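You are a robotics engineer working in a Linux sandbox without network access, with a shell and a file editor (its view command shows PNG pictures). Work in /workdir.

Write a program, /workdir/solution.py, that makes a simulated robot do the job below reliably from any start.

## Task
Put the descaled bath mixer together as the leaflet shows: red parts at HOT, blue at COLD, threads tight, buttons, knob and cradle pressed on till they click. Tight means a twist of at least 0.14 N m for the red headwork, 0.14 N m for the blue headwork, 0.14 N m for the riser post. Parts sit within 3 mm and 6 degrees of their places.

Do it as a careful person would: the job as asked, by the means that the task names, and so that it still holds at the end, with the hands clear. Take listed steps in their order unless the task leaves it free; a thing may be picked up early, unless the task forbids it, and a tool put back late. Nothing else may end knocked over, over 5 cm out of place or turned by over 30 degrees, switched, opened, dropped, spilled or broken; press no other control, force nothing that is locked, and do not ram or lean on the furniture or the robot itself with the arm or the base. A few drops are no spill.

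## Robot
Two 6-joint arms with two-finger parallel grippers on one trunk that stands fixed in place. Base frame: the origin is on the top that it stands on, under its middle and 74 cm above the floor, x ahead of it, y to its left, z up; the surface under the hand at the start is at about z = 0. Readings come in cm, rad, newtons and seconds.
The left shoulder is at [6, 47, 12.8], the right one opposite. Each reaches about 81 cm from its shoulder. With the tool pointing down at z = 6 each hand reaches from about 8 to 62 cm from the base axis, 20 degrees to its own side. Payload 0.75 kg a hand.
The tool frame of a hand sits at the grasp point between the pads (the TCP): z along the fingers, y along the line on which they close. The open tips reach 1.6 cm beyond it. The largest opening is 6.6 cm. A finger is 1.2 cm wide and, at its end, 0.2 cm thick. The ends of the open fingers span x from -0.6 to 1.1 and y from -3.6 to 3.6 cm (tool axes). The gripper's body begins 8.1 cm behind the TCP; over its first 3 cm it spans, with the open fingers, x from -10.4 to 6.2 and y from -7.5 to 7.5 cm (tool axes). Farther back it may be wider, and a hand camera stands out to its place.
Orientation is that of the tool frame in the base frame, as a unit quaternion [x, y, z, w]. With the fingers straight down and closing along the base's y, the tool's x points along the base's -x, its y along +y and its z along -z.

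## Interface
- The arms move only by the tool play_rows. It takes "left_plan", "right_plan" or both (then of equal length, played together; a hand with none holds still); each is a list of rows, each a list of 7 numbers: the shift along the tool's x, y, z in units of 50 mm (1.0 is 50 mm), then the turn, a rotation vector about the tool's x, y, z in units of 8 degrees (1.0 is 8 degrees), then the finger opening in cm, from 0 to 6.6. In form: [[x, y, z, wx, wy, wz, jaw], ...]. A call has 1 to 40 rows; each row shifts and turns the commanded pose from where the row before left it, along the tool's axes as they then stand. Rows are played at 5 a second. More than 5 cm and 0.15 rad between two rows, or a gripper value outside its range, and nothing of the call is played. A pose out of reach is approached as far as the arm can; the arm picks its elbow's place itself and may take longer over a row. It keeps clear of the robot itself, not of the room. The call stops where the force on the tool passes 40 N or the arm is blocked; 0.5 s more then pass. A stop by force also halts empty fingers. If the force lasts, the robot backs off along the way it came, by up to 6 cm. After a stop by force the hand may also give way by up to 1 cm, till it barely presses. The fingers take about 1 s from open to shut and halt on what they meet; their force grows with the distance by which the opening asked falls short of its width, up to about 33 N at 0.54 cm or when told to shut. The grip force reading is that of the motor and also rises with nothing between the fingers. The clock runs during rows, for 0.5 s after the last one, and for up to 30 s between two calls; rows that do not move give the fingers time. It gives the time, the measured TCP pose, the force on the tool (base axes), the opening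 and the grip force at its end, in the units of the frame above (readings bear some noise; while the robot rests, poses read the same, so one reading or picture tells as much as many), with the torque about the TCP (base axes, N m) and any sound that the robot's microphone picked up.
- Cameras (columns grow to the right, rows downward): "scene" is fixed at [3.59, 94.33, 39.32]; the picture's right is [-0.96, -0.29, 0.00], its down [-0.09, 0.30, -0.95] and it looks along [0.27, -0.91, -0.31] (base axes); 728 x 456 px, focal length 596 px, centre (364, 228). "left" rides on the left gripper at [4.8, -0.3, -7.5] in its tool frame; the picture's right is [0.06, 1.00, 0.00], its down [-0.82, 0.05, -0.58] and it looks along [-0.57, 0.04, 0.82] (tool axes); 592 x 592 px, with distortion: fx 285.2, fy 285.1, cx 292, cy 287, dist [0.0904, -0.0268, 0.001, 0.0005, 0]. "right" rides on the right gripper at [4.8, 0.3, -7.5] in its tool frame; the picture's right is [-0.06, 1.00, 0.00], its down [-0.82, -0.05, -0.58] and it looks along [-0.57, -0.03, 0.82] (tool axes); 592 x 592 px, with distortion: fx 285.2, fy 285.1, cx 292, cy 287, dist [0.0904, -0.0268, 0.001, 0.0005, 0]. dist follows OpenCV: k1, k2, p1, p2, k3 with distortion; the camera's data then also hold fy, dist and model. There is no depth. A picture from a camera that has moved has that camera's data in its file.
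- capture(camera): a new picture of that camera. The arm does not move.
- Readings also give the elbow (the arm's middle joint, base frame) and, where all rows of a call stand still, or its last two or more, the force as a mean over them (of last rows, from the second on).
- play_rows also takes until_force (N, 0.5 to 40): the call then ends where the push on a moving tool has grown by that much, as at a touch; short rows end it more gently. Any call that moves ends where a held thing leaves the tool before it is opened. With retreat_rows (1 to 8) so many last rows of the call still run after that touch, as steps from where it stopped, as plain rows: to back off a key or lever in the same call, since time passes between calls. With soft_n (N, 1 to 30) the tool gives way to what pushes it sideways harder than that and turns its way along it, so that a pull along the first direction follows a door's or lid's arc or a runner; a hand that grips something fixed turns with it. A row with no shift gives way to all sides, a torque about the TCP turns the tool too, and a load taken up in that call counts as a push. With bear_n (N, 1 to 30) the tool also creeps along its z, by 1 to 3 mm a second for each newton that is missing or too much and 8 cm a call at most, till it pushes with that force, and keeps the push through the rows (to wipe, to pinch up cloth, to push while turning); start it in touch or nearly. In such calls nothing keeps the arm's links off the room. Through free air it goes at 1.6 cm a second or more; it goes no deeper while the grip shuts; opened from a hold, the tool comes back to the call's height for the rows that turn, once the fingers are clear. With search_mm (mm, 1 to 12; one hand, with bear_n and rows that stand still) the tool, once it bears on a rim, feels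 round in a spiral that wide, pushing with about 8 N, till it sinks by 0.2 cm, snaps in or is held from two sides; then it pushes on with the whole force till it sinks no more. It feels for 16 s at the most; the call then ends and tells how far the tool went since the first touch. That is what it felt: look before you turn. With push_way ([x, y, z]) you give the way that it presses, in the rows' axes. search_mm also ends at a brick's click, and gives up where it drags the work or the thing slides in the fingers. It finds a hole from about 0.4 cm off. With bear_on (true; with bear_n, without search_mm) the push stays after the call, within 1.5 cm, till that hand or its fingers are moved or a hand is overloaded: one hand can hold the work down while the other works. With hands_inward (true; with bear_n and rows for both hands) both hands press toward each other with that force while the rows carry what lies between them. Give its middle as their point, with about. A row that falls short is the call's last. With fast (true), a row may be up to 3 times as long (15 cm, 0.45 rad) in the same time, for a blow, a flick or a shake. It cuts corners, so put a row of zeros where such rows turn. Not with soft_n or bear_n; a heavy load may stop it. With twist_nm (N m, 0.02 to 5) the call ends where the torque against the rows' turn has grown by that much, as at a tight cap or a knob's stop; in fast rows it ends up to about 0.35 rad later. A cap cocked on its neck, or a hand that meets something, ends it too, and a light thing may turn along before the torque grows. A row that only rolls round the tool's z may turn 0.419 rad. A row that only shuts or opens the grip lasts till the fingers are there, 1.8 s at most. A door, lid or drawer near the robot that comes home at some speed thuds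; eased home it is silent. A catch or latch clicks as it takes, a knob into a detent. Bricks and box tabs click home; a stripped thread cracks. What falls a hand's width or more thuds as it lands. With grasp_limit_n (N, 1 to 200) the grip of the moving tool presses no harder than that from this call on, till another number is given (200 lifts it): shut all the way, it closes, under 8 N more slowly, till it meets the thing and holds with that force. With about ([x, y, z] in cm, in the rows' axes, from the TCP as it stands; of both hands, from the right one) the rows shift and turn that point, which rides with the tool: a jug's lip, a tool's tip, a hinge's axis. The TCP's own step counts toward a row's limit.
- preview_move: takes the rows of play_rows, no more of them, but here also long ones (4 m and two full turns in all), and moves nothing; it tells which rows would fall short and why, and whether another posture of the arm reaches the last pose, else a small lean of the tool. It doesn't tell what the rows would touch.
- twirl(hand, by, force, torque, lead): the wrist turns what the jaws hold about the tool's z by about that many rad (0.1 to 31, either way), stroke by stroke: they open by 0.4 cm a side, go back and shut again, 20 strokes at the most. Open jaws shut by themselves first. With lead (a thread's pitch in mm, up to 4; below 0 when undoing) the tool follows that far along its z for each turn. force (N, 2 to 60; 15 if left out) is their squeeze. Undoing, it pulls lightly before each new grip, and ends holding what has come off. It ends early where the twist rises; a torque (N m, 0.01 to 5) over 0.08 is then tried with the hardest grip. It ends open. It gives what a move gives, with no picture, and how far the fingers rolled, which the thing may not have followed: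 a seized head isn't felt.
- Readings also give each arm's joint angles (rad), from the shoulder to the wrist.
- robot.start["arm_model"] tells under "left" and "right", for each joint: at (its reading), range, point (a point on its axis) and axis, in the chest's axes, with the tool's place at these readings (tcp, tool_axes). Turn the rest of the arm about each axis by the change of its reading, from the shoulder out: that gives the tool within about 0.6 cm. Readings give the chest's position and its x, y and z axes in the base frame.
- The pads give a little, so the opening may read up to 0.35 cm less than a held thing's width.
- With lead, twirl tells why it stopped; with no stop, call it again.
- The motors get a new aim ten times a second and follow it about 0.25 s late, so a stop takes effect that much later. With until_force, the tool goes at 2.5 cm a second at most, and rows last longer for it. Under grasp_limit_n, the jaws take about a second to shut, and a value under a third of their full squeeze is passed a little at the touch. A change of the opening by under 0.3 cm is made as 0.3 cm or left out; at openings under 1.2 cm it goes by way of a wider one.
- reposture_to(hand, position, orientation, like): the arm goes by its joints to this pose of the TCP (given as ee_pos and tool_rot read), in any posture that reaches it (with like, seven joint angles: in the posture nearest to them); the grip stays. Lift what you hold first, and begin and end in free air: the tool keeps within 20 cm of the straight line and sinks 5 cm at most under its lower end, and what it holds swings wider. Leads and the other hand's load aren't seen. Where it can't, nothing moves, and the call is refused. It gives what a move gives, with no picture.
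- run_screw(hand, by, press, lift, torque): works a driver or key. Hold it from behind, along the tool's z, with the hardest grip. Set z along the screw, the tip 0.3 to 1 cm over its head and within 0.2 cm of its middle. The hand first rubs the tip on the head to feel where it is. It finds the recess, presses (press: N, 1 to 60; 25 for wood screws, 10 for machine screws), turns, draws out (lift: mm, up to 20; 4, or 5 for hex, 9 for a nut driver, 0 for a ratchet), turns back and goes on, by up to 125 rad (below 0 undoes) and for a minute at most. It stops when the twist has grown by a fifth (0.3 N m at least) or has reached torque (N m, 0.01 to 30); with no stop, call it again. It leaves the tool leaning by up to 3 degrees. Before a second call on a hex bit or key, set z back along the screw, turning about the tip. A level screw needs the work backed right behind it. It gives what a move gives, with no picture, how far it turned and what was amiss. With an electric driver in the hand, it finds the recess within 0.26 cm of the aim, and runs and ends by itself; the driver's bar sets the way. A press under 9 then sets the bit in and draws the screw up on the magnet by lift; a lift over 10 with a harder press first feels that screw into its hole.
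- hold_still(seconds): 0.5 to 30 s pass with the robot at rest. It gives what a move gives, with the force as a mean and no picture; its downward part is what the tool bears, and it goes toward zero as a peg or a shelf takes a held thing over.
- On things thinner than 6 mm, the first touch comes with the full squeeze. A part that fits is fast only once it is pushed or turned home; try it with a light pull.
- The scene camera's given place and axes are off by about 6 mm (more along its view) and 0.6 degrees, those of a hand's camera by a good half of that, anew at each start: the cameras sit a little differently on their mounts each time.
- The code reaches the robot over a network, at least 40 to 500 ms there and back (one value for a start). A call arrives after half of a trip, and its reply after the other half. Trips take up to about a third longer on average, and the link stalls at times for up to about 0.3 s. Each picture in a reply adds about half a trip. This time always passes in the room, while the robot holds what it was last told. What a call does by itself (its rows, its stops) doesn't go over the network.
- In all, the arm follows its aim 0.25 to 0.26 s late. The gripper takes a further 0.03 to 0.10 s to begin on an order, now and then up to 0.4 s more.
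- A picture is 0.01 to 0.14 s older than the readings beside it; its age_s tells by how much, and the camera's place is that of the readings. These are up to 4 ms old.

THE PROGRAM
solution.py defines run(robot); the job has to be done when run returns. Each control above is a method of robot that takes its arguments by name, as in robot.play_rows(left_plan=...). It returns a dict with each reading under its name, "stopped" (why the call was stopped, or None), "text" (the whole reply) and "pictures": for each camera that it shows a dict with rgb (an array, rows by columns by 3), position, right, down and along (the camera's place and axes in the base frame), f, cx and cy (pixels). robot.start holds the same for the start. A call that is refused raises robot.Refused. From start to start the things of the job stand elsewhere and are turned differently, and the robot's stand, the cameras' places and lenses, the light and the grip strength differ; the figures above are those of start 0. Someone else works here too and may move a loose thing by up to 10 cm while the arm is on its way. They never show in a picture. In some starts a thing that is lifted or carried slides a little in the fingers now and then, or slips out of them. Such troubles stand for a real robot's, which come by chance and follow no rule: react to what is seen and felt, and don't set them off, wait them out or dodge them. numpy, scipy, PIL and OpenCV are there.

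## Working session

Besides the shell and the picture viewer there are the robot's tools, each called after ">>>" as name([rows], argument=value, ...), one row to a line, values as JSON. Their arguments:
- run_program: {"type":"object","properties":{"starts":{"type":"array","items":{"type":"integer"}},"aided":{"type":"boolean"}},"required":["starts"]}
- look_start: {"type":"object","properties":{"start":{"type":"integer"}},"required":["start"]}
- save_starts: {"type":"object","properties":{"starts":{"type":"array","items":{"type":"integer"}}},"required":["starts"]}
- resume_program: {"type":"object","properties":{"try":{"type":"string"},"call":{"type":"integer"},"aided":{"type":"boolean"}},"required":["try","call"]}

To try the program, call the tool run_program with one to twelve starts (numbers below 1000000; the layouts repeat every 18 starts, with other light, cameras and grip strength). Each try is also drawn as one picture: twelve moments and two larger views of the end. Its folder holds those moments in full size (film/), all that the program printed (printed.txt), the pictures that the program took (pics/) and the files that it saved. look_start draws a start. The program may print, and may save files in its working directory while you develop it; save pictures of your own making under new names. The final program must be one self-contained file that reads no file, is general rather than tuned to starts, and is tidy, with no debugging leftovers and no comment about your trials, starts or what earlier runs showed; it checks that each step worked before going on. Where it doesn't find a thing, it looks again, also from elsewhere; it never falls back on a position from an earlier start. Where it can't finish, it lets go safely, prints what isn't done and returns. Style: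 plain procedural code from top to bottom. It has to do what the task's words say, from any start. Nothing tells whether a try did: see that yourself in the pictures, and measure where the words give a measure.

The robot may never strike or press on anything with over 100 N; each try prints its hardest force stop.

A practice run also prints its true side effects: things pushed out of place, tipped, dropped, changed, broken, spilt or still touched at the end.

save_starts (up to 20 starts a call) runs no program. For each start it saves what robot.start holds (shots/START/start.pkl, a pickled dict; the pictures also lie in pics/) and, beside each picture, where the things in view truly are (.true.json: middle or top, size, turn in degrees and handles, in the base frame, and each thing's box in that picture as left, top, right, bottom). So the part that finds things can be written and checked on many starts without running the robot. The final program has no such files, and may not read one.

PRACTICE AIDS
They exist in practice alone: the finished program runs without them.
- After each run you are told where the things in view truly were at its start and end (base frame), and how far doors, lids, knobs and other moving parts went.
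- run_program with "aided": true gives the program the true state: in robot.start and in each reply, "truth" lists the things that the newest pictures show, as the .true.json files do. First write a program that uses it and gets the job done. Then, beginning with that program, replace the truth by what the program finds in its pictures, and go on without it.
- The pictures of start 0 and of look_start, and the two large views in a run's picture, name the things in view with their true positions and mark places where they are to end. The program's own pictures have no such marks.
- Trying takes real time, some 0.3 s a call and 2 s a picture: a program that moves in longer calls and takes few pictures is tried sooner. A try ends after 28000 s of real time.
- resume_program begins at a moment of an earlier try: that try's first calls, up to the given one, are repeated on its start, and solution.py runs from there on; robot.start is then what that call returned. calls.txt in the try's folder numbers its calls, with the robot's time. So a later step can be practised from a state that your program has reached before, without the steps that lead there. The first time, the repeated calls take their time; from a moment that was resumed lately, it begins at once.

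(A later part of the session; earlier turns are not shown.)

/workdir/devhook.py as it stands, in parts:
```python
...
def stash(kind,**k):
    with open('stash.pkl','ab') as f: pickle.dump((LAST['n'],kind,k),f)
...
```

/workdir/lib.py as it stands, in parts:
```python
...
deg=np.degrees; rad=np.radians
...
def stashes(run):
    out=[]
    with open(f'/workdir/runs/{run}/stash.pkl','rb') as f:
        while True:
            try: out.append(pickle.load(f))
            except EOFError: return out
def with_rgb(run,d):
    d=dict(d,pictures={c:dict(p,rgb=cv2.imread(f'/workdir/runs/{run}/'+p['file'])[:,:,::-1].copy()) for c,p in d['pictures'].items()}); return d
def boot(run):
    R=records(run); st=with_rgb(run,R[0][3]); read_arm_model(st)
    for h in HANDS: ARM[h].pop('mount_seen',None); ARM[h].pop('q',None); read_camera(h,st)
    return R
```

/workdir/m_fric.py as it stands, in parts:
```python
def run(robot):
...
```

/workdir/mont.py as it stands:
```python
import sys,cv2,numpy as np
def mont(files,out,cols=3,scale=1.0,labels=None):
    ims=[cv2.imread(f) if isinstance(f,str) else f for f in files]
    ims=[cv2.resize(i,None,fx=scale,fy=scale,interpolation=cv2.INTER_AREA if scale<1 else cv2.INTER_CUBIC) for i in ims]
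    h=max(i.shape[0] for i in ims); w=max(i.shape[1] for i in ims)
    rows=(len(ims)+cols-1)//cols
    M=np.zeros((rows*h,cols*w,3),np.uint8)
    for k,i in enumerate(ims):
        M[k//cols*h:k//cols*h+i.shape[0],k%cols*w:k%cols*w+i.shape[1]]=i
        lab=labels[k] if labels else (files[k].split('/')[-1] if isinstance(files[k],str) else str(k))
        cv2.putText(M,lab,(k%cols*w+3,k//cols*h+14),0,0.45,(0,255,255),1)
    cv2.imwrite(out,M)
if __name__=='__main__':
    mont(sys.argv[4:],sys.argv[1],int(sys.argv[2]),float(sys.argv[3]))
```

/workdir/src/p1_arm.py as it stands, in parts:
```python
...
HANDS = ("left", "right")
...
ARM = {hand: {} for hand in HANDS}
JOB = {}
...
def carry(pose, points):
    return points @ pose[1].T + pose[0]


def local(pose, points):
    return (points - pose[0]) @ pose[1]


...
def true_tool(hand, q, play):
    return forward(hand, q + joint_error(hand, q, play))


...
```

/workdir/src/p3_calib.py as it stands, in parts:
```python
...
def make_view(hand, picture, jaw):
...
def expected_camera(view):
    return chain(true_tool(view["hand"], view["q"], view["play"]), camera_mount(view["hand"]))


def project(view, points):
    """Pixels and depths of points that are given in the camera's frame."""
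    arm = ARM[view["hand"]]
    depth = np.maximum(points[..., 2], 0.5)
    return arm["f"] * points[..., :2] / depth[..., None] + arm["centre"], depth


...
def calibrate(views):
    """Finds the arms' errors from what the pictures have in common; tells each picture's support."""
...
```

>>> run_program(starts=[0,1,2,3])

```text
start 0: the program ran to its end; ended at 57 s after 47 calls; force stops 0; side effects: none; picture: runs/008_start0/film.png
truly, at the start (base frame, cm): bath mixer body middle [33.8, 4.1, 4.6], turned -94.0 degrees; washer jumper middle [31.7, 36.3, 2.3], turned -176.0 degrees; bell shroud middle [47.2, 42.3, 2.0], turned -56.0 degrees; washer jumper middle [36.9, 40.8, 2.3], turned -4.0 degrees; bell shroud middle [42.0, 20.7, 2.2], turned 9.0 degrees; diverter piston middle [31.2, 25.8, 2.4], turned -102.0 degrees; cross handle middle [23.8, -20.8, 1.8], turned -172.0 degrees; cross handle middle [21.1, -31.8, 1.8], turned -76.0 degrees; shower handset middle [39.0, -26.5, 3.4], turned -94.0 degrees; red headwork middle [25.4, 43.2, 1.1], turned 128.0 degrees; red index button middle [26.2, 30.5, 1.5], turned 33.0 degrees; blue headwork middle [47.1, 34.9, 2.1], turned -26.0 degrees; blue index button middle [22.2, 12.6, 0.7], turned -145.0 degrees; diverter knob middle [35.9, 24.3, 1.9], turned 179.0 degrees; riser post middle [32.0, -19.4, 6.2], turned -94.0 degrees; handset cradle middle [31.2, -30.9, 3.1], turned -94.0 degrees
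truly, at the end (base frame, cm): bath mixer body middle [33.8, 4.1, 4.6], turned -94.0 degrees; washer jumper middle [31.7, 36.3, 2.3], turned -176.0 degrees; bell shroud middle [47.2, 42.3, 2.0], turned -56.0 degrees; washer jumper middle [36.9, 40.8, 2.3], turned -4.0 degrees; bell shroud middle [42.0, 20.7, 2.2], turned 9.0 degrees; diverter piston middle [31.2, 25.8, 2.4], turned -102.0 degrees; cross handle middle [23.8, -20.8, 1.8], turned -172.0 degrees; cross handle middle [21.1, -31.8, 1.8], turned -76.0 degrees; shower handset middle [39.0, -26.5, 3.4], turned -94.0 degrees; red headwork middle [25.4, 43.2, 1.1], turned 128.0 degrees; red index button middle [26.2, 30.5, 1.5], turned 33.0 degrees; blue headwork middle [47.1, 34.9, 2.1], turned -26.0 degrees; blue index button middle [22.2, 12.6, 0.7], turned -145.0 degrees; diverter knob middle [35.9, 24.3, 1.9], turned 179.0 degrees; riser post middle [32.0, -19.4, 6.2], turned -94.0 degrees; handset cradle middle [31.2, -30.9, 3.1], turned -94.0 degrees

start 1: the program ran to its end; ended at 61 s after 47 calls; force stops 0; side effects: none; picture: runs/008_start1/film.png
truly, at the start (base frame, cm): bath mixer body middle [31.0, 1.8, 4.6], turned -80.0 degrees; washer jumper middle [28.9, 33.8, 2.3], turned -1.0 degrees; bell shroud middle [37.3, 31.7, 2.1], turned -161.0 degrees; washer jumper middle [12.0, 27.8, 0.6], turned -87.0 degrees; bell shroud middle [36.5, 22.8, 2.4], turned -154.0 degrees; diverter piston middle [29.2, 30.3, 2.4], turned -96.0 degrees; cross handle middle [28.7, -21.3, 1.8], turned -79.0 degrees; cross handle middle [25.7, -32.5, 1.3], turned -37.0 degrees; shower handset middle [43.9, -26.0, 3.4], turned -79.0 degrees; red headwork middle [25.2, 26.5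, 2.1], turned 141.0 degrees; red index button middle [19.1, 25.6, 1.5], turned -80.0 degrees; blue headwork middle [33.8, 37.5, 2.1], turned -72.0 degrees; blue index button middle [21.7, 21.7, 1.5], turned 103.0 degrees; diverter knob middle [25.5, 22.0, 1.9], turned -80.0 degrees; riser post middle [35.5, -22.5, 2.1], turned 122.0 degrees; handset cradle middle [37.5, -32.3, 3.1], turned -79.0 degrees
truly, at the end (base frame, cm): bath mixer body middle [31.0, 1.8, 4.6], turned -80.0 degrees; washer jumper middle [28.9, 33.8, 2.3], turned -1.0 degrees; bell shroud middle [37.3, 31.7, 2.1], turned -161.0 degrees; washer jumper middle [12.0, 27.8, 0.6], turned -87.0 degrees; bell shroud middle [36.5, 22.8, 2.4], turned -154.0 degrees; diverter piston middle [29.2, 30.3, 2.4], turned -96.0 degrees; cross handle middle [28.7, -21.3, 1.8], turned -79.0 degrees; cross handle middle [25.7, -32.5, 1.3], turned -37.0 degrees; shower handset middle [43.9, -26.0, 3.4], turned -79.0 degrees; red headwork middle [25.2, 26.5, 2.1], turned 141.0 degrees; red index button middle [19.1, 25.6, 1.5], turned -80.0 degrees; blue headwork middle [33.8, 37.5, 2.1], turned -72.0 degrees; blue index button middle [21.7, 21.7, 1.5], turned 103.0 degrees; diverter knob middle [25.5, 22.0, 1.9], turned -80.0 degrees; riser post middle [35.5, -22.5, 2.1], turned 122.0 degrees; handset cradle middle [37.5, -32.3, 3.1], turned -79.0 degrees

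start 2: the program ran to its end; ended at 78 s after 47 calls; force stops 0; side effects: none; picture: runs/008_start2/film.png
truly, at the start (base frame, cm): bath mixer body middle [27.8, -1.1, 4.6], turned 117.0 degrees; washer jumper middle [10.0, 22.6, 0.6], turned -71.0 degrees; bell shroud middle [20.6, 33.4, 2.4], turned -147.0 degrees; washer jumper middle [16.1, 25.6, 2.3], turned -76.0 degrees; bell shroud middle [23.4, 23.9, 2.4], turned 115.0 degrees; diverter piston middle [28.5, 35.2, 2.4], turned 140.0 degrees; cross handle middle [28.4, -25.8, 1.8], turned 162.0 degrees; cross handle middle [30.9, -39.4, 1.8], turned 155.0 degrees; shower handset middle [45.9, -29.8, 3.4], turned -76.0 degrees; red headwork middle [33.3, 33.6, 1.3], turned 40.0 degrees; red index button middle [13.7, 19.5, 1.1], turned -45.0 degrees; blue headwork middle [31.7, 25.5, 4.2], turned -76.0 degrees; blue index button middle [16.2, 14.4, 1.5], turned 90.0 degrees; diverter knob middle [24.1, 17.6, 1.9], turned -76.0 degrees; riser post middle [37.0, -25.3, 6.2], turned -76.0 degrees; handset cradle middle [39.9, -36.4, 3.1], turned -76.0 degrees
truly, at the end (base frame, cm): bath mixer body middle [27.8, -1.1, 4.6], turned 117.0 degrees; washer jumper middle [10.0, 22.6, 0.6], turned -71.0 degrees; bell shroud middle [20.6, 33.4, 2.4], turned -147.0 degrees; washer jumper middle [16.1, 25.6, 2.3], turned -76.0 degrees; bell shroud middle [23.4, 23.9, 2.4], turned 115.0 degrees; diverter piston middle [28.5, 35.2, 2.4], turned 140.0 degrees; cross handle middle [28.4, -25.8, 1.8], turned 162.0 degrees; cross handle middle [30.9, -39.4, 1.8], turned 155.0 degrees; shower handset middle [45.9, -29.8, 3.4], turned -76.0 degrees; red headwork middle [33.3, 33.6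, 1.3], turned 40.0 degrees; red index button middle [13.7, 19.5, 1.1], turned -45.0 degrees; blue headwork middle [31.7, 25.5, 4.2], turned -76.0 degrees; blue index button middle [16.2, 14.4, 1.5], turned 90.0 degrees; diverter knob middle [24.1, 17.6, 1.9], turned -76.0 degrees; riser post middle [37.0, -25.3, 6.2], turned -76.0 degrees; handset cradle middle [39.9, -36.4, 3.1], turned -76.0 degrees

start 3: the program ran to its end; ended at 91 s after 56 calls; force stops 0; side effects: none; picture: runs/008_start3/film.png
truly, at the start (base frame, cm): bath mixer body middle [35.4, 1.7, 4.6], turned 105.0 degrees; washer jumper middle [12.2, 32.2, 1.7], turned 80.0 degrees; bell shroud middle [24.4, 35.1, 2.4], turned -75.0 degrees; washer jumper middle [28.1, 39.8, 2.3], turned 44.0 degrees; bell shroud middle [26.2, 28.3, 2.4], turned -75.0 degrees; diverter piston middle [32.4, 25.6, 2.4], turned -109.0 degrees; cross handle middle [32.5, -22.5, 1.8], turned -79.0 degrees; cross handle middle [34.1, -30.8, 1.8], turned -79.0 degrees; shower handset middle [47.7, -27.2, 3.4], turned -79.0 degrees; red headwork middle [17.9, 34.8, 2.1], turned -54.0 degrees; red index button middle [16.0, 25.7, 1.5], turned 135.0 degrees; blue headwork middle [33.1, 33.7, 1.8], turned -36.0 degrees; blue index button middle [20.2, 3.0, 0.7], turned -40.0 degrees; diverter knob middle [25.4, 22.2, 1.9], turned -75.0 degrees; riser post middle [39.1, -22.2, 6.2], turned -79.0 degrees; handset cradle middle [41.3, -33.5, 3.1], turned -79.0 degrees
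truly, at the end (base frame, cm): bath mixer body middle [35.4, 1.7, 4.6], turned 105.0 degrees; bell shroud middle [24.4, 35.1, 2.4], turned -75.0 degrees; washer jumper middle [28.1, 39.8, 2.3], turned 44.0 degrees; bell shroud middle [26.2, 28.3, 2.4], turned -75.0 degrees; diverter piston middle [32.4, 25.6, 2.4], turned -109.0 degrees; cross handle middle [32.5, -22.5, 1.8], turned -79.0 degrees; cross handle middle [34.1, -30.8, 1.8], turned -79.0 degrees; shower handset middle [47.7, -27.2, 3.4], turned -79.0 degrees; red headwork middle [17.9, 34.8, 2.1], turned -54.0 degrees; blue headwork middle [33.1, 33.7, 1.8], turned -36.0 degrees; blue index button middle [20.2, 3.0, 0.7], turned -40.0 degrees; diverter knob middle [25.4, 22.2, 1.9], turned -75.0 degrees; riser post middle [39.1, -22.2, 6.2], turned -79.0 degrees; handset cradle middle [41.3, -33.5, 3.1], turned -79.0 degrees; bath mixer leaflet middle [54.8, 8.2, 13.3], turned -77.0 degrees; valve parts board middle [25.2, 29.6, 1.0], turned -75.0 degrees
```

```bash
cd /workdir && for s in 0 3; do grep -v follow runs/008_start$s/dbg.txt; done
```

```text
[3 8s] hold [0. 0. 0. 0. 0. 0.] [0. 0. 0. 0. 0. 0.] [ 0. -1.  2.  1. -1. -1.]
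[4 9s] step [ 10.  40. -30.  15.  20.  15.] [  5.7  35.6 -23.8  10.8   5.2  13.1] [  5.  36. -23.   9.   4.  15.]
[5 10s] hold [ 10.  40. -30.  15.  20.  15.] [  6.7  36.5 -24.1   9.3   5.9  14.2] [  5.  36. -23.   9.   4.  15.]
[6 11s] hold [ 10.  40. -30.  15.  20.  15.] [  6.7  36.5 -24.1   9.3   5.9  14.2] [  5.  36. -23.   9.   4.  15.]
[7 14s] hold [ 10.  40. -30.  15.  20.  15.] [  6.7  36.5 -24.1   9.3   5.9  14.2] [  5.  36. -23.   9.   4.  15.]
[8 15s] step [ 20.  80. -60.  30.  40.  30.] [ 17.   72.8 -46.4  25.   20.4  31.5] [ 16.  73. -47.  27.  20.  33.]
[9 16s] hold [ 20.  80. -60.  30.  40.  30.] [ 16.3  74.1 -49.1  27.8  22.1  32.7] [ 16.  76. -51.  28.  23.  33.]
[10 17s] hold [ 20.  80. -60.  30.  40.  30.] [ 16.3  74.1 -49.1  27.8  22.1  32.7] [ 16.  76. -51.  28.  23.  33.]
[11 19s] hold [ 20.  80. -60.  30.  40.  30.] [ 16.3  74.1 -49.1  27.8  22.1  32.7] [ 16.  76. -51.  28.  23.  33.]
[12 20s] step [ 10.  40. -30.  15.  20.  15.] [ 15.2  74.  -35.   12.5  15.2  22.4] [ 14.  74. -35.  13.  14.  24.]
[13 21s] hold [ 10.  40. -30.  15.  20.  15.] [ 14.9  73.7 -33.2  12.5  13.7  22.1] [ 14.  74. -33.  13.  13.  24.]
[14 22s] hold [ 10.  40. -30.  15.  20.  15.] [ 14.9  73.7 -33.2  12.5  13.7  22.1] [ 14.  74. -33.  13.  13.  24.]
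[15 25s] hold [ 10.  40. -30.  15.  20.  15.] [ 14.9  73.7 -33.2  12.5  13.7  22.1] [ 14.  74. -33.  13.  13.  24.]
[16 26s] step [0. 0. 0. 0. 0. 0.] [ 1.4 34.6 -1.8  2.8 -9.7  9.3] [  2.  36.  -4.   2. -10.  10.]
[17 27s] hold [0. 0. 0. 0. 0. 0.] [  1.7  32.4   2.6   1.6 -13.4   9.7] [  2.  33.   2.   2. -14.  10.]
[18 28s] hold [0. 0. 0. 0. 0. 0.] [  1.7  32.4   2.6   1.6 -13.4   9.7] [  2.  33.   2.   2. -14.  10.]
[19 30s] hold [0. 0. 0. 0. 0. 0.] [  1.7  32.4   2.6   1.6 -13.4   9.7] [  2.  33.   2.   2. -14.  10.]
[20 31s] step [ 1.  4. -3.  2.  2.  1.] [  2.1  31.5   3.9   0.4 -15.4  10.2] [  2.  33.   2.   2. -14.  10.]
[21 32s] step [ 2.  8. -6.  3.  4.  3.] [  0.6  32.4   3.    4.4 -13.4   8.4] [  0.  33.   2.   4. -14.   8.]
[22 33s] step [ 3. 12. -9.  5.  6.  4.] [  0.6  32.4   3.    4.4 -13.4   8.4] [  0.  33.   2.   4. -14.   8.]
[23 34s] step [  4.  16. -12.   6.   8.   6.] [  0.6  32.4   3.    4.4 -13.4   8.4] [  0.  33.   2.   4. -14.   8.]
[24 35s] step [  5.  20. -15.   8.  10.   7.] [ 1.7 31.5  0.4  5.3 -5.5  9.4] [ 2. 33. -2.  4. -5. 12.]
[25 36s] step [  6.  24. -18.   9.  12.   9.] [ 2.5 31.6  0.2  5.3 -5.5 10.2] [ 2. 33. -2.  4. -5. 12.]
[26 37s] step [  7.  28. -21.  10.  14.  10.] [ 2.7 31.8 -0.7  9.7 -5.6 10. ] [ 2. 33. -2.  9. -5. 12.]
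[27 38s] step [  8.  32. -24.  12.  16.  12.] [ 5.2 32.3 -1.5  9.8 -5.3 12.6] [ 5. 33. -2.  9. -5. 13.]
[28 39s] step [  9.  36. -27.  14.  18.  13.] [  5.1  31.7 -10.   10.1   1.   14.4] [  5.  33. -12.   9.   2.  15.]
[29 40s] step [ 10.  40. -30.  15.  20.  15.] [  7.5  32.2 -14.5   9.3   0.6  16.9] [  7.  33. -16.   9.   2.  17.]
[30 41s] step [ 11.  44. -33.  16.  22.  16.] [  7.1  33.  -15.8  13.3   2.9  16.3] [  7.  34. -16.  13.   4.  17.]
[31 42s] step [ 12.  48. -36.  18.  24.  18.] [ 10.   37.7 -19.4  14.6   3.5  19.1] [  9.  40. -21.  14.   4.  19.]
[32 43s] step [ 13.  52. -39.  20.  26.  19.] [  9.3  42.5 -23.7  17.1   6.1  18.2] [  9.  43. -23.  16.   6.  19.]
[33 44s] step [ 14.  56. -42.  21.  28.  21.] [  9.5  43.9 -24.1  19.9   5.4  18.3] [ 11.  45. -26.  18.   7.  20.]
[34 44s] step [ 13.  52. -39.  20.  26.  19.] [  9.5  43.9 -24.1  19.9   5.4  18.3] [ 11.  45. -26.  18.   7.  20.]
[35 46s] step [ 12.  48. -36.  18.  24.  18.] [  9.7  43.6 -23.7  19.9   5.3  18.4] [ 11.  45. -26.  18.   7.  20.]
[36 46s] step [ 11.  44. -33.  16.  22.  16.] [ 10.2  44.3 -24.7  14.    7.8  19.3] [ 11.  45. -26.  13.   7.  20.]
[37 47s] step [ 10.  40. -30.  15.  20.  15.] [ 10.2  44.3 -24.7  14.    7.8  19.3] [ 11.  45. -26.  13.   7.  20.]
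[38 48s] step [  9.  36. -27.  14.  18.  13.] [ 10.6  44.6 -23.6  12.8   4.8  19.9] [ 11.  45. -24.  13.   4.  20.]
[39 49s] step [  8.  32. -24.  12.  16.  12.] [  9.7  44.3 -22.5  12.7   3.9  18.9] [  9.  45. -23.  13.   4.  19.]
[40 50s] step [  7.  28. -21.  11.  14.  10.] [  7.1  44.6 -22.3  12.7   3.5  16.3] [  7.  45. -23.  13.   4.  17.]
[41 51s] step [  6.  24. -18.   9.  12.   9.] [  5.   44.4 -15.2   9.4  -0.9  14.4] [  4.  45. -14.   9.  -3.  15.]
[42 52s] step [  5.  20. -15.   8.  10.   7.] [  4.3  44.  -14.    9.4  -1.7  13.7] [  4.  45. -14.   9.  -3.  13.]
[43 53s] step [  4.  16. -12.   6.   8.   6.] [  4.4  45.4 -13.    9.1  -1.3  13.8] [  4.  45. -12.   9.  -3.  13.]
[44 54s] step [ 3. 12. -9.  5.  6.  4.] [ 2.8 40.9 -2.5  4.5 -6.5  4.6] [ 4. 41. -4.  4. -7.  8.]
[45 55s] step [ 2.  8. -6.  3.  4.  3.] [ 2.8 40.9 -2.5  4.5 -6.5  4.6] [ 4. 41. -4.  4. -7.  8.]
[46 56s] step [ 1.  4. -3.  2.  2.  1.] [  2.6  32.9   1.5   2.8 -11.2   6.4] [  2.  34.   2.   2. -12.   6.]
[47 57s] step [0. 0. 0. 0. 0. 0.] [  1.2  31.4   1.4   1.5 -11.2   5.2] [  0.  33.   2.   2. -12.   5.]
[47 57s] END wall 88 cpu 1
[3 6s] step [ 0. 40.  0.  0.  0.  0.] [-1.8 35.9  2.4  3.1 -7.9 -8. ] [-3. 37.  2.  1. -7. -8.]
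[4 8s] hold [ 0. 40.  0.  0.  0.  0.] [-1.1 36.9  2.2  1.5 -7.5 -7.2] [-3. 39.  2.  1. -7. -8.]
[5 10s] hold [ 0. 40.  0.  0.  0.  0.] [-1.1 36.9  2.2  1.5 -7.5 -7.2] [-3. 39.  2.  1. -7. -8.]
[6 11s] step [ 0. 80.  0.  0.  0.  0.] [ -2.2  75.3   2.6   3.8 -10.3 -10.5] [ -3.  77.   2.   4. -10. -10.]
[7 12s] hold [ 0. 80.  0.  0.  0.  0.] [ -2.8  76.9   1.5   4.9  -9.3 -11.3] [ -3.  77.   2.   4. -10. -10.]
[8 15s] hold [ 0. 80.  0.  0.  0.  0.] [ -2.8  76.9   1.5   4.9  -9.3 -11.3] [ -3.  77.   2.   4. -10. -10.]
[9 16s] step [ 0. 40.  0.  0.  0.  0.] [ -2.8  76.9   1.5   4.9  -9.3 -11.3] [ -3.  77.   2.   4. -10. -10.]
[10 17s] hold [ 0. 40.  0.  0.  0.  0.] [ -2.8  76.9   1.5   4.9  -9.3 -11.3] [ -3.  77.   2.   4. -10. -10.]
[11 20s] hold [ 0. 40.  0.  0.  0.  0.] [ -2.8  76.9   1.5   4.9  -9.3 -11.3] [ -3.  77.   2.   4. -10. -10.]
[12 21s] step [0. 0. 0. 0. 0. 0.] [-3.1 34.1 -0.   2.2 -8.1 -9.3] [ -3.  33.   2.   1. -10. -10.]
[13 22s] hold [0. 0. 0. 0. 0. 0.] [-3.1 34.  -0.6  2.2 -7.5 -9.3] [ -3.  33.   2.   1. -10. -10.]
[14 24s] hold [0. 0. 0. 0. 0. 0.] [-3.1 34.  -0.6  2.2 -7.5 -9.3] [ -3.  33.   2.   1. -10. -10.]
[15 25s] step [  0. -40.   0.   0.   0.   0.] [ -2.7  -8.    2.2   2.2 -11.  -10.8] [ -3.  -7.   2.   1. -10. -10.]
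[16 27s] hold [  0. -40.   0.   0.   0.   0.] [ -2.6  -8.3   2.6   2.2 -11.2 -10.7] [ -3.  -7.   2.   1. -10. -10.]
[17 29s] hold [  0. -40.   0.   0.   0.   0.] [ -2.6  -8.3   2.6   2.2 -11.2 -10.7] [ -3.  -7.   2.   1. -10. -10.]
[18 30s] step [0. 0. 0. 0. 0. 0.] [ -2.5  -7.7   3.4   2.2 -12.5 -10.7] [ -3.  -7.   2.   1. -10. -10.]
[19 31s] hold [0. 0. 0. 0. 0. 0.] [ -2.5  -7.7   3.4   2.2 -12.5 -10.7] [ -3.  -7.   2.   1. -10. -10.]
[20 34s] hold [0. 0. 0. 0. 0. 0.] [ -2.5  -7.7   3.4   2.2 -12.5 -10.7] [ -3.  -7.   2.   1. -10. -10.]
[21 35s] step [ 0.  0. 40.  0.  0.  0.] [ -3.2  -4.2  29.8   3.7 -10.9  -9.5] [ -3.  -3.  30.   3. -10. -10.]
[22 36s] hold [ 0.  0. 40.  0.  0.  0.] [ -2.4  -4.5  31.9   2.1 -11.5  -8.6] [ -3.  -3.  31.   3. -10. -10.]
[23 39s] hold [ 0.  0. 40.  0.  0.  0.] [ -3.1  -4.7  33.3   2.1 -12.6  -9.3] [ -3.  -3.  31.   3. -10. -10.]
[24 40s] step [ 0.  0. 80.  0.  0.  0.] [ -2.8  -3.8  68.5   2.8 -11.6  -9.1] [ -3.  -3.  68.   3. -10. -10.]
[25 41s] hold [ 0.  0. 80.  0.  0.  0.] [ -3.3  -3.7  69.8   4.  -11.3 -11.7] [ -3.  -3.  70.   3. -10. -10.]
[26 43s] hold [ 0.  0. 80.  0.  0.  0.] [ -3.3  -3.7  69.8   4.  -11.3 -11.7] [ -3.  -3.  70.   3. -10. -10.]
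[27 44s] step [ 0.  0. 40.  0.  0.  0.] [ -3.   -3.8  47.7   4.2 -11.9  -9.3] [ -3.  -2.  45.   3.  -9. -10.]
[28 45s] hold [ 0.  0. 40.  0.  0.  0.] [ -2.9  -3.   45.1   4.3 -10.2  -9.2] [ -3.  -2.  44.   3.  -9. -10.]
[29 48s] hold [ 0.  0. 40.  0.  0.  0.] [ -2.9  -3.   45.1   4.3 -10.2  -9.2] [ -3.  -2.  44.   3.  -9. -10.]
[30 49s] step [0. 0. 0. 0. 0. 0.] [ -3.6  -1.3   2.2   5.1  -7.4 -12. ] [ -3.  -2.   3.   3.  -7. -10.]
[31 50s] hold [0. 0. 0. 0. 0. 0.] [ -3.   -1.4   2.4   3.9  -9.  -11.3] [ -3.  -2.   3.   3.  -9. -10.]
[32 53s] hold [0. 0. 0. 0. 0. 0.] [ -3.   -1.4   2.4   3.9  -9.  -11.3] [ -3.  -2.   3.   3.  -9. -10.]
[33 54s] step [  0.   0. -40.   0.   0.   0.] [ -2.4   0.1 -39.5   2.7  -3.   -8.6] [ -3.  -0. -40.   3.  -3. -10.]
[34 55s] hold [  0.   0. -40.   0.   0.   0.] [ -2.4   0.6 -42.5   3.1  -3.3  -8.6] [ -3.  -0. -42.   3.  -3. -10.]
[35 58s] hold [  0.   0. -40.   0.   0.   0.] [ -2.4   0.6 -42.5   3.1  -3.3  -8.6] [ -3.  -0. -42.   3.  -3. -10.]
[36 59s] step [0. 0. 0. 0. 0. 0.] [ -1.8  -0.8  -5.7   2.6 -13.  -10. ] [ -3.  -0.  -7.   3. -12. -10.]
[37 60s] hold [0. 0. 0. 0. 0. 0.] [ -2.3  -0.4  -5.4   3.8 -12.3  -8.5] [ -3.  -0.  -7.   3. -12. -10.]
[38 62s] hold [0. 0. 0. 0. 0. 0.] [ -2.3  -0.4  -5.4   3.8 -12.3  -8.5] [ -3.  -0.  -7.   3. -12. -10.]
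[39 63s] step [ 0.  0.  0.  0. 40.  0.] [-2.6 -0.7 -2.1  3.3 20.3 -8.7] [ -3.  -0.  -4.   3.  21. -10.]
[40 64s] hold [ 0.  0.  0.  0. 40.  0.] [ -1.8   0.1  -3.9   2.6  26.9 -10. ] [ -3.  -0.  -4.   3.  26. -10.]
[41 67s] hold [ 0.  0.  0.  0. 40.  0.] [ -1.8   0.1  -3.9   2.6  26.9 -10. ] [ -3.  -0.  -4.   3.  26. -10.]
[42 68s] step [ 0.  0.  0.  0. 80.  0.] [ -3.2   0.7  -3.2   4.8  61.7 -11.3] [ -3.  -0.  -2.   3.  61. -10.]
[43 69s] hold [ 0.  0.  0.  0. 80.  0.] [ -3.2  -0.4  -2.4   4.   67.5 -11.4] [ -3.  -0.  -2.   3.  68. -10.]
[44 72s] hold [ 0.  0.  0.  0. 80.  0.] [ -3.2  -0.4  -2.4   4.   67.5 -11.4] [ -3.  -0.  -2.   3.  68. -10.]
[45 73s] step [ 0.  0.  0.  0. 40.  0.] [-2.4 -0.5 -1.4  3.9 36.6 -8.6] [ -3.  -0.  -2.   3.  39. -10.]
[46 74s] hold [ 0.  0.  0.  0. 40.  0.] [-2.3  0.  -2.1  3.9 36.8 -8.5] [ -3.  -0.  -2.   3.  37. -10.]
[47 77s] hold [ 0.  0.  0.  0. 40.  0.] [-2.3  0.  -2.1  3.9 36.8 -8.5] [ -3.  -0.  -4.   3.  37. -10.]
[48 78s] step [0. 0. 0. 0. 0. 0.] [-2.6  0.7 -3.   3.1 -0.1 -8.8] [ -3.   2.  -4.   3.  -2. -10.]
[49 79s] hold [0. 0. 0. 0. 0. 0.] [-3.   0.7 -3.1  3.5 -2.9 -9.2] [ -3.   2.  -4.   3.  -3. -10.]
[50 82s] hold [0. 0. 0. 0. 0. 0.] [-3.   0.7 -3.1  3.5 -2.9 -9.2] [ -3.   2.  -4.   3.  -3. -10.]
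[51 82s] step [  0.   0.   0.   0. -40.   0.] [ -2.8   1.   -3.8   4.  -38.   -9.1] [ -3.   2.  -4.   3. -38. -10.]
[52 84s] hold [  0.   0.   0.   0. -40.   0.] [ -2.6   0.4  -2.9   3.1 -42.8  -8.8] [ -3.   2.  -4.   3. -42. -10.]
[53 86s] hold [  0.   0.   0.   0. -40.   0.] [ -2.6   0.4  -2.9   3.1 -42.8  -8.8] [ -3.   2.  -4.   3. -42. -10.]
[54 87s] step [0. 0. 0. 0. 0. 0.] [ -2.4   1.9  -5.1   3.8 -14.8  -8.7] [ -3.   2.  -4.   3. -17. -10.]
[55 88s] hold [0. 0. 0. 0. 0. 0.] [ -2.7  -0.3  -1.2   4.6 -12.1  -9. ] [ -3.   2.  -4.   3. -10. -10.]
[56 91s] hold [0. 0. 0. 0. 0. 0.] [ -2.7  -0.3  -1.2   4.6 -12.1  -9. ] [ -3.   2.  -4.   3. -10. -10.]
[56 91s] END wall 143 cpu 1
```

```bash
cd /workdir
cat >> lib.py <<'E'
def load_views(run,tags=None):
    R={r[0]:r for r in boot(run)}; V=[]
    for n,kind,k in stashes(run):
        if kind=='view' and (tags is None or k['tag'] in tags):
            h=k['hand']; ARM[h]['play']=k['play']; v=make_view(h,with_rgb(run,R[n][3])['pictures'][h],k['jaw'])
            v.update(tag=k['tag'],n=n,name=run[4:]+' %d'%n,meta=k); V.append(v)
    return V
def bgr(v): return v['rgb'][:,:,::-1].copy()
E
python3 - <<'E'
from lib import *
V=load_views('007_start1',['survey'])
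mont([bgr(v) for v in V[:9]],'v/a.png',3,0.9)
V=load_views('007_start11',['jaw','grip'])
mont([bgr(v) for v in V[:5]+V[10:]],'v/b.png',5,0.6)
E
```

```text
(no output)
```

View /workdir/v/a.png

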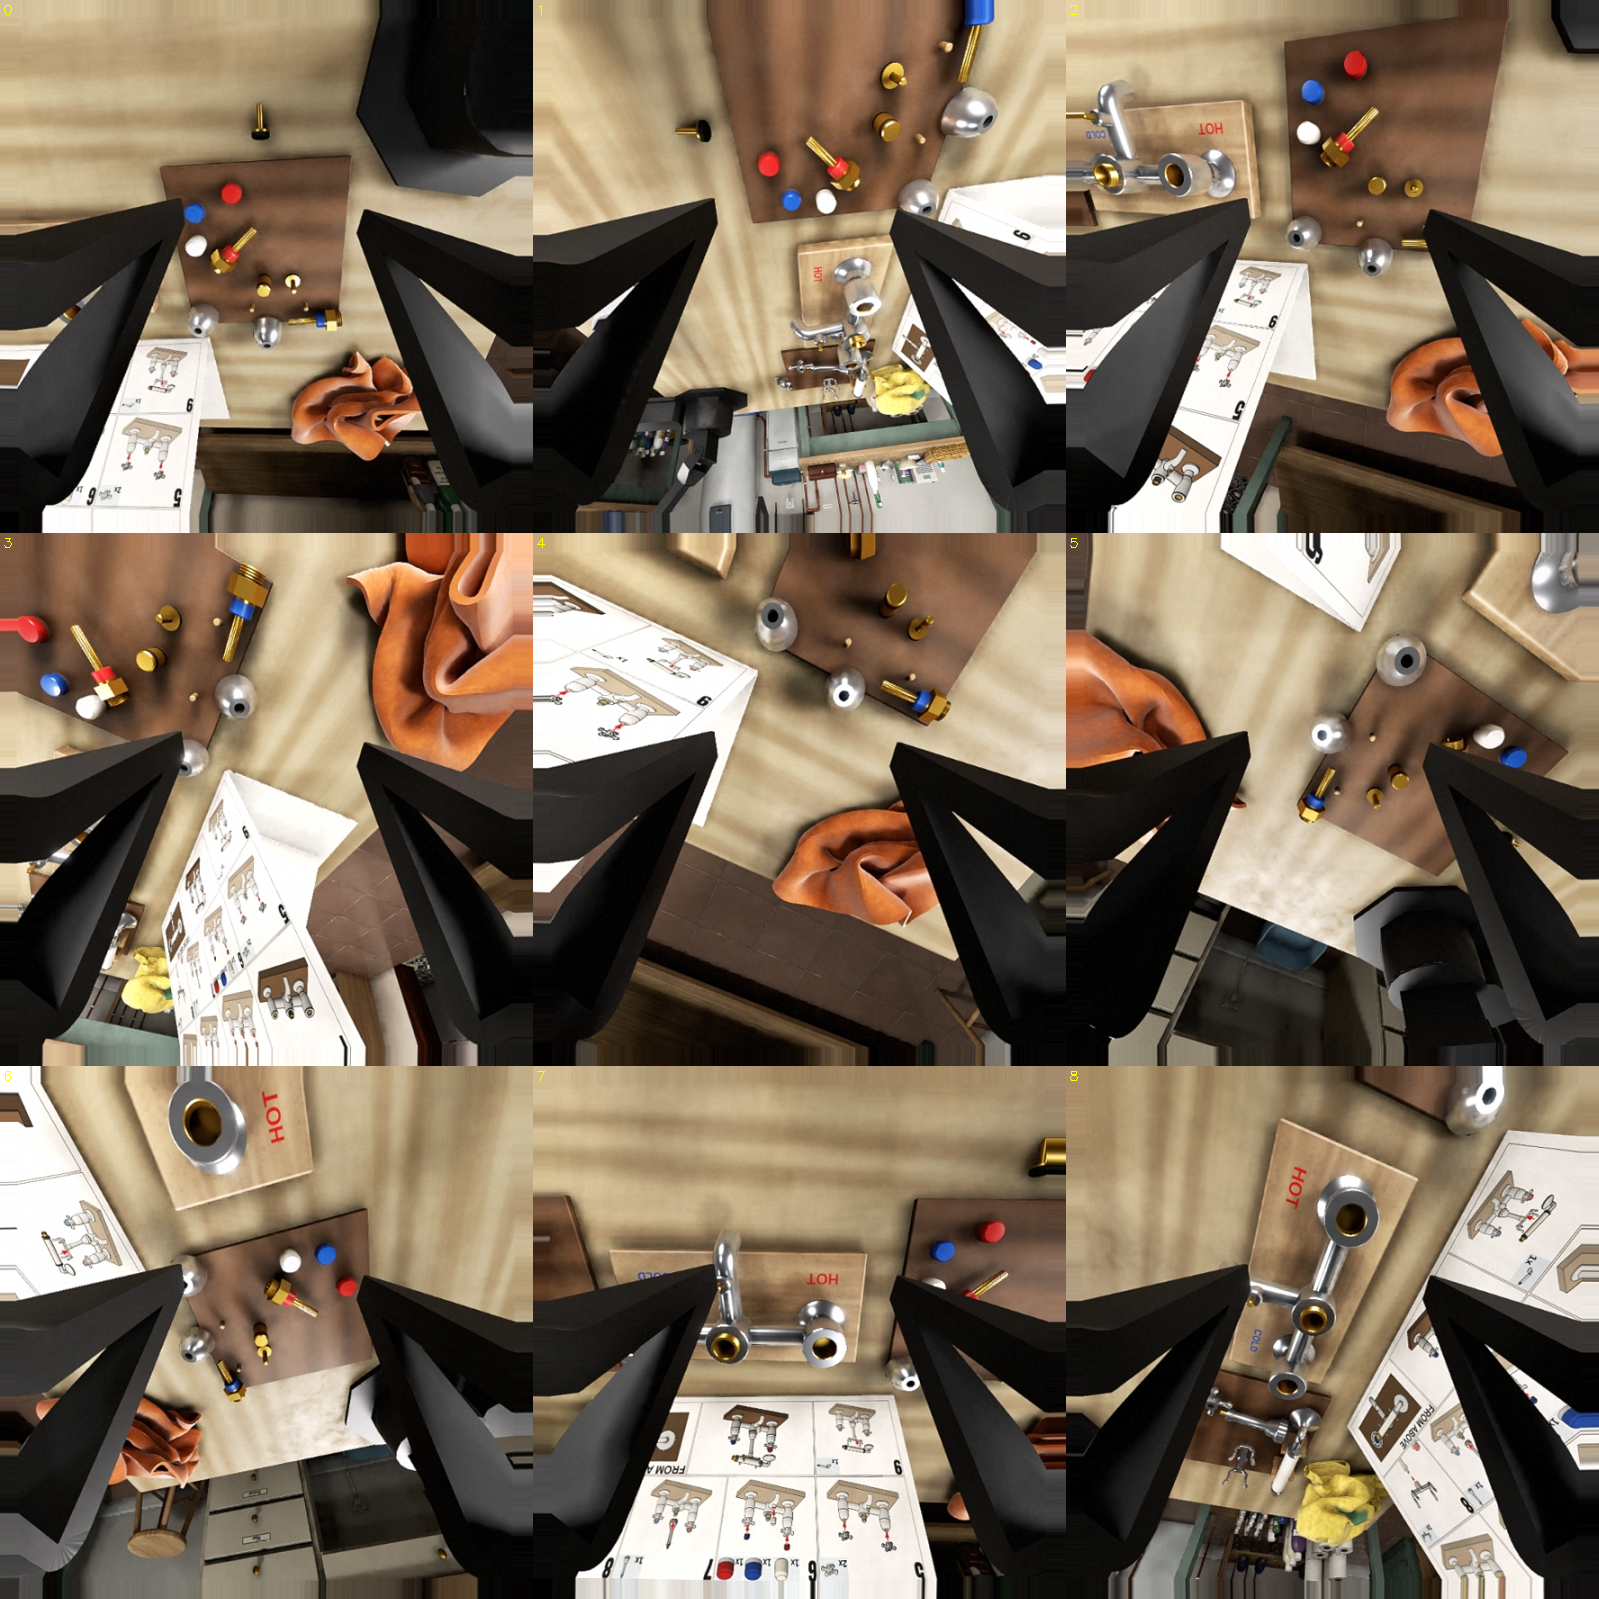

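View /workdir/v/b.png

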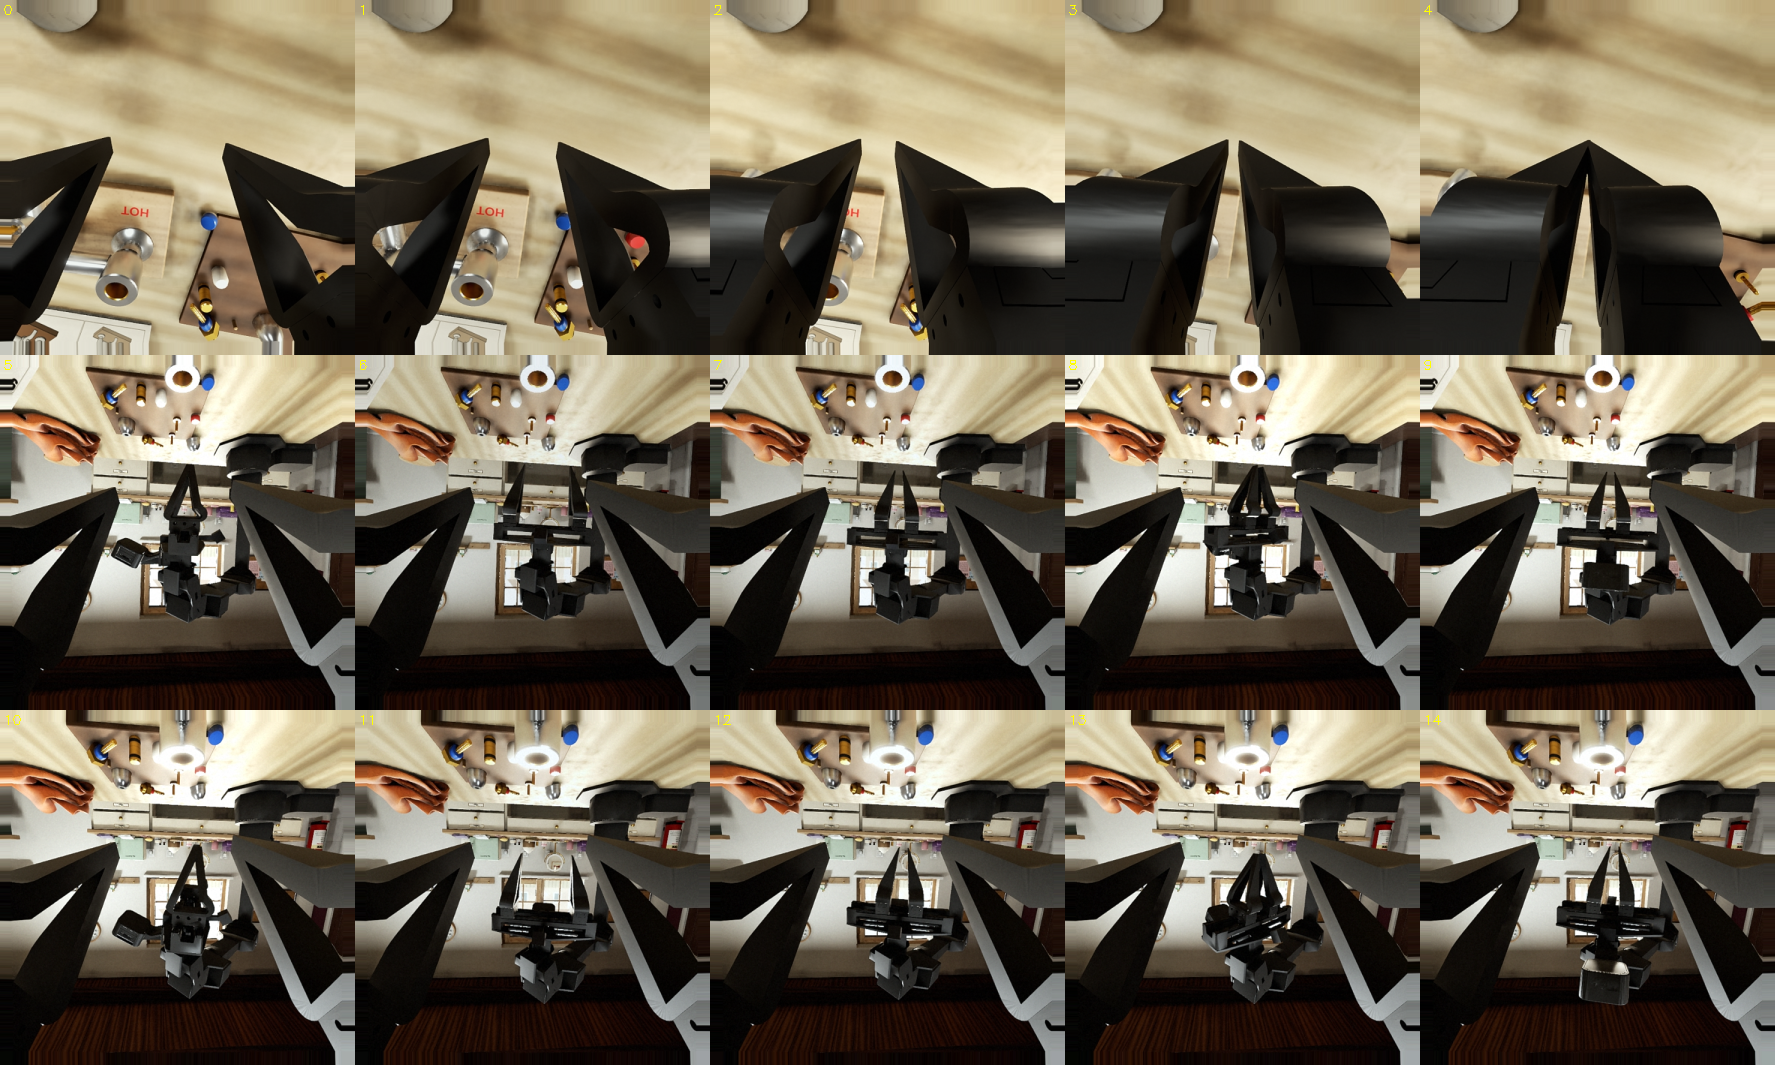

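```bash
cd /workdir && cat > t_grip.py <<'E'
from lib import *
V=load_views('007_start11')
S=[v for v in V if v['tag']=='survey']
t=time.time(); sup=calibrate(S); print(sup,time.time()-t)
for h in HANDS: print(h,deg(ARM[h]['cal'][:6]),ARM[h]['cal'][18:21])
print(np.sqrt(np.diag(JOB['cal_cov']))[[0,1,2,3,4,5]]*57.3,np.sqrt(np.diag(JOB['cal_cov']))[18:21])
G=[v for v in V if v['tag']=='grip']; ims=[]
for k in (5,6,7,0):
    v=G[k]; v['camera']=expected_camera(v); T=true_tool('left',v['meta']['other']['q'],np.zeros(6))
    s=4; im=cv2.resize((255*(bgr(v)/255.)**0.55).astype(np.uint8),None,fx=s,fy=s,interpolation=cv2.INTER_CUBIC)
    ax=0 if k in (0,5) else 1
    for a in range(-12,13,2):
        for z in range(-22,3,2):
            p=np.zeros(3); p[ax]=a; p[2]=z
            u=project(v,local(v['camera'],carry(T,p)))[0]*s+(s-1)/2
            cv2.circle(im,tuple(u.astype(int)),2 if a and z else 4,(0,0,255) if a%10 and z%10 else (0,255,0),-1)
            if z==2 and a in(-10,10): cv2.putText(im,str(a),tuple(u.astype(int)),0,0.6,(255,0,0),2)
    ims.append(im[180*s:520*s,170*s:420*s] if k>4 else im[150*s:490*s,170*s:420*s])
mont(ims[:2],'v/a.png',2,0.9)
E
python3 t_grip.py
```

```text
[ 77  79 127  89  79  57  74 135 247 181  85 173 147 103  88 114 233 147] 5.388523101806641
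left [ 0.56 -0.19  0.04 -2.68 -1.91 -1.82] [ 0.2   0.42 -0.08]
right [-1.28 -0.22  0.03  2.77 -1.03 -6.68] [-0.39 -0.07 -0.37]
[0.08 0.19 0.73 0.07 0.25 0.25] [0.04 0.04 0.15]
```

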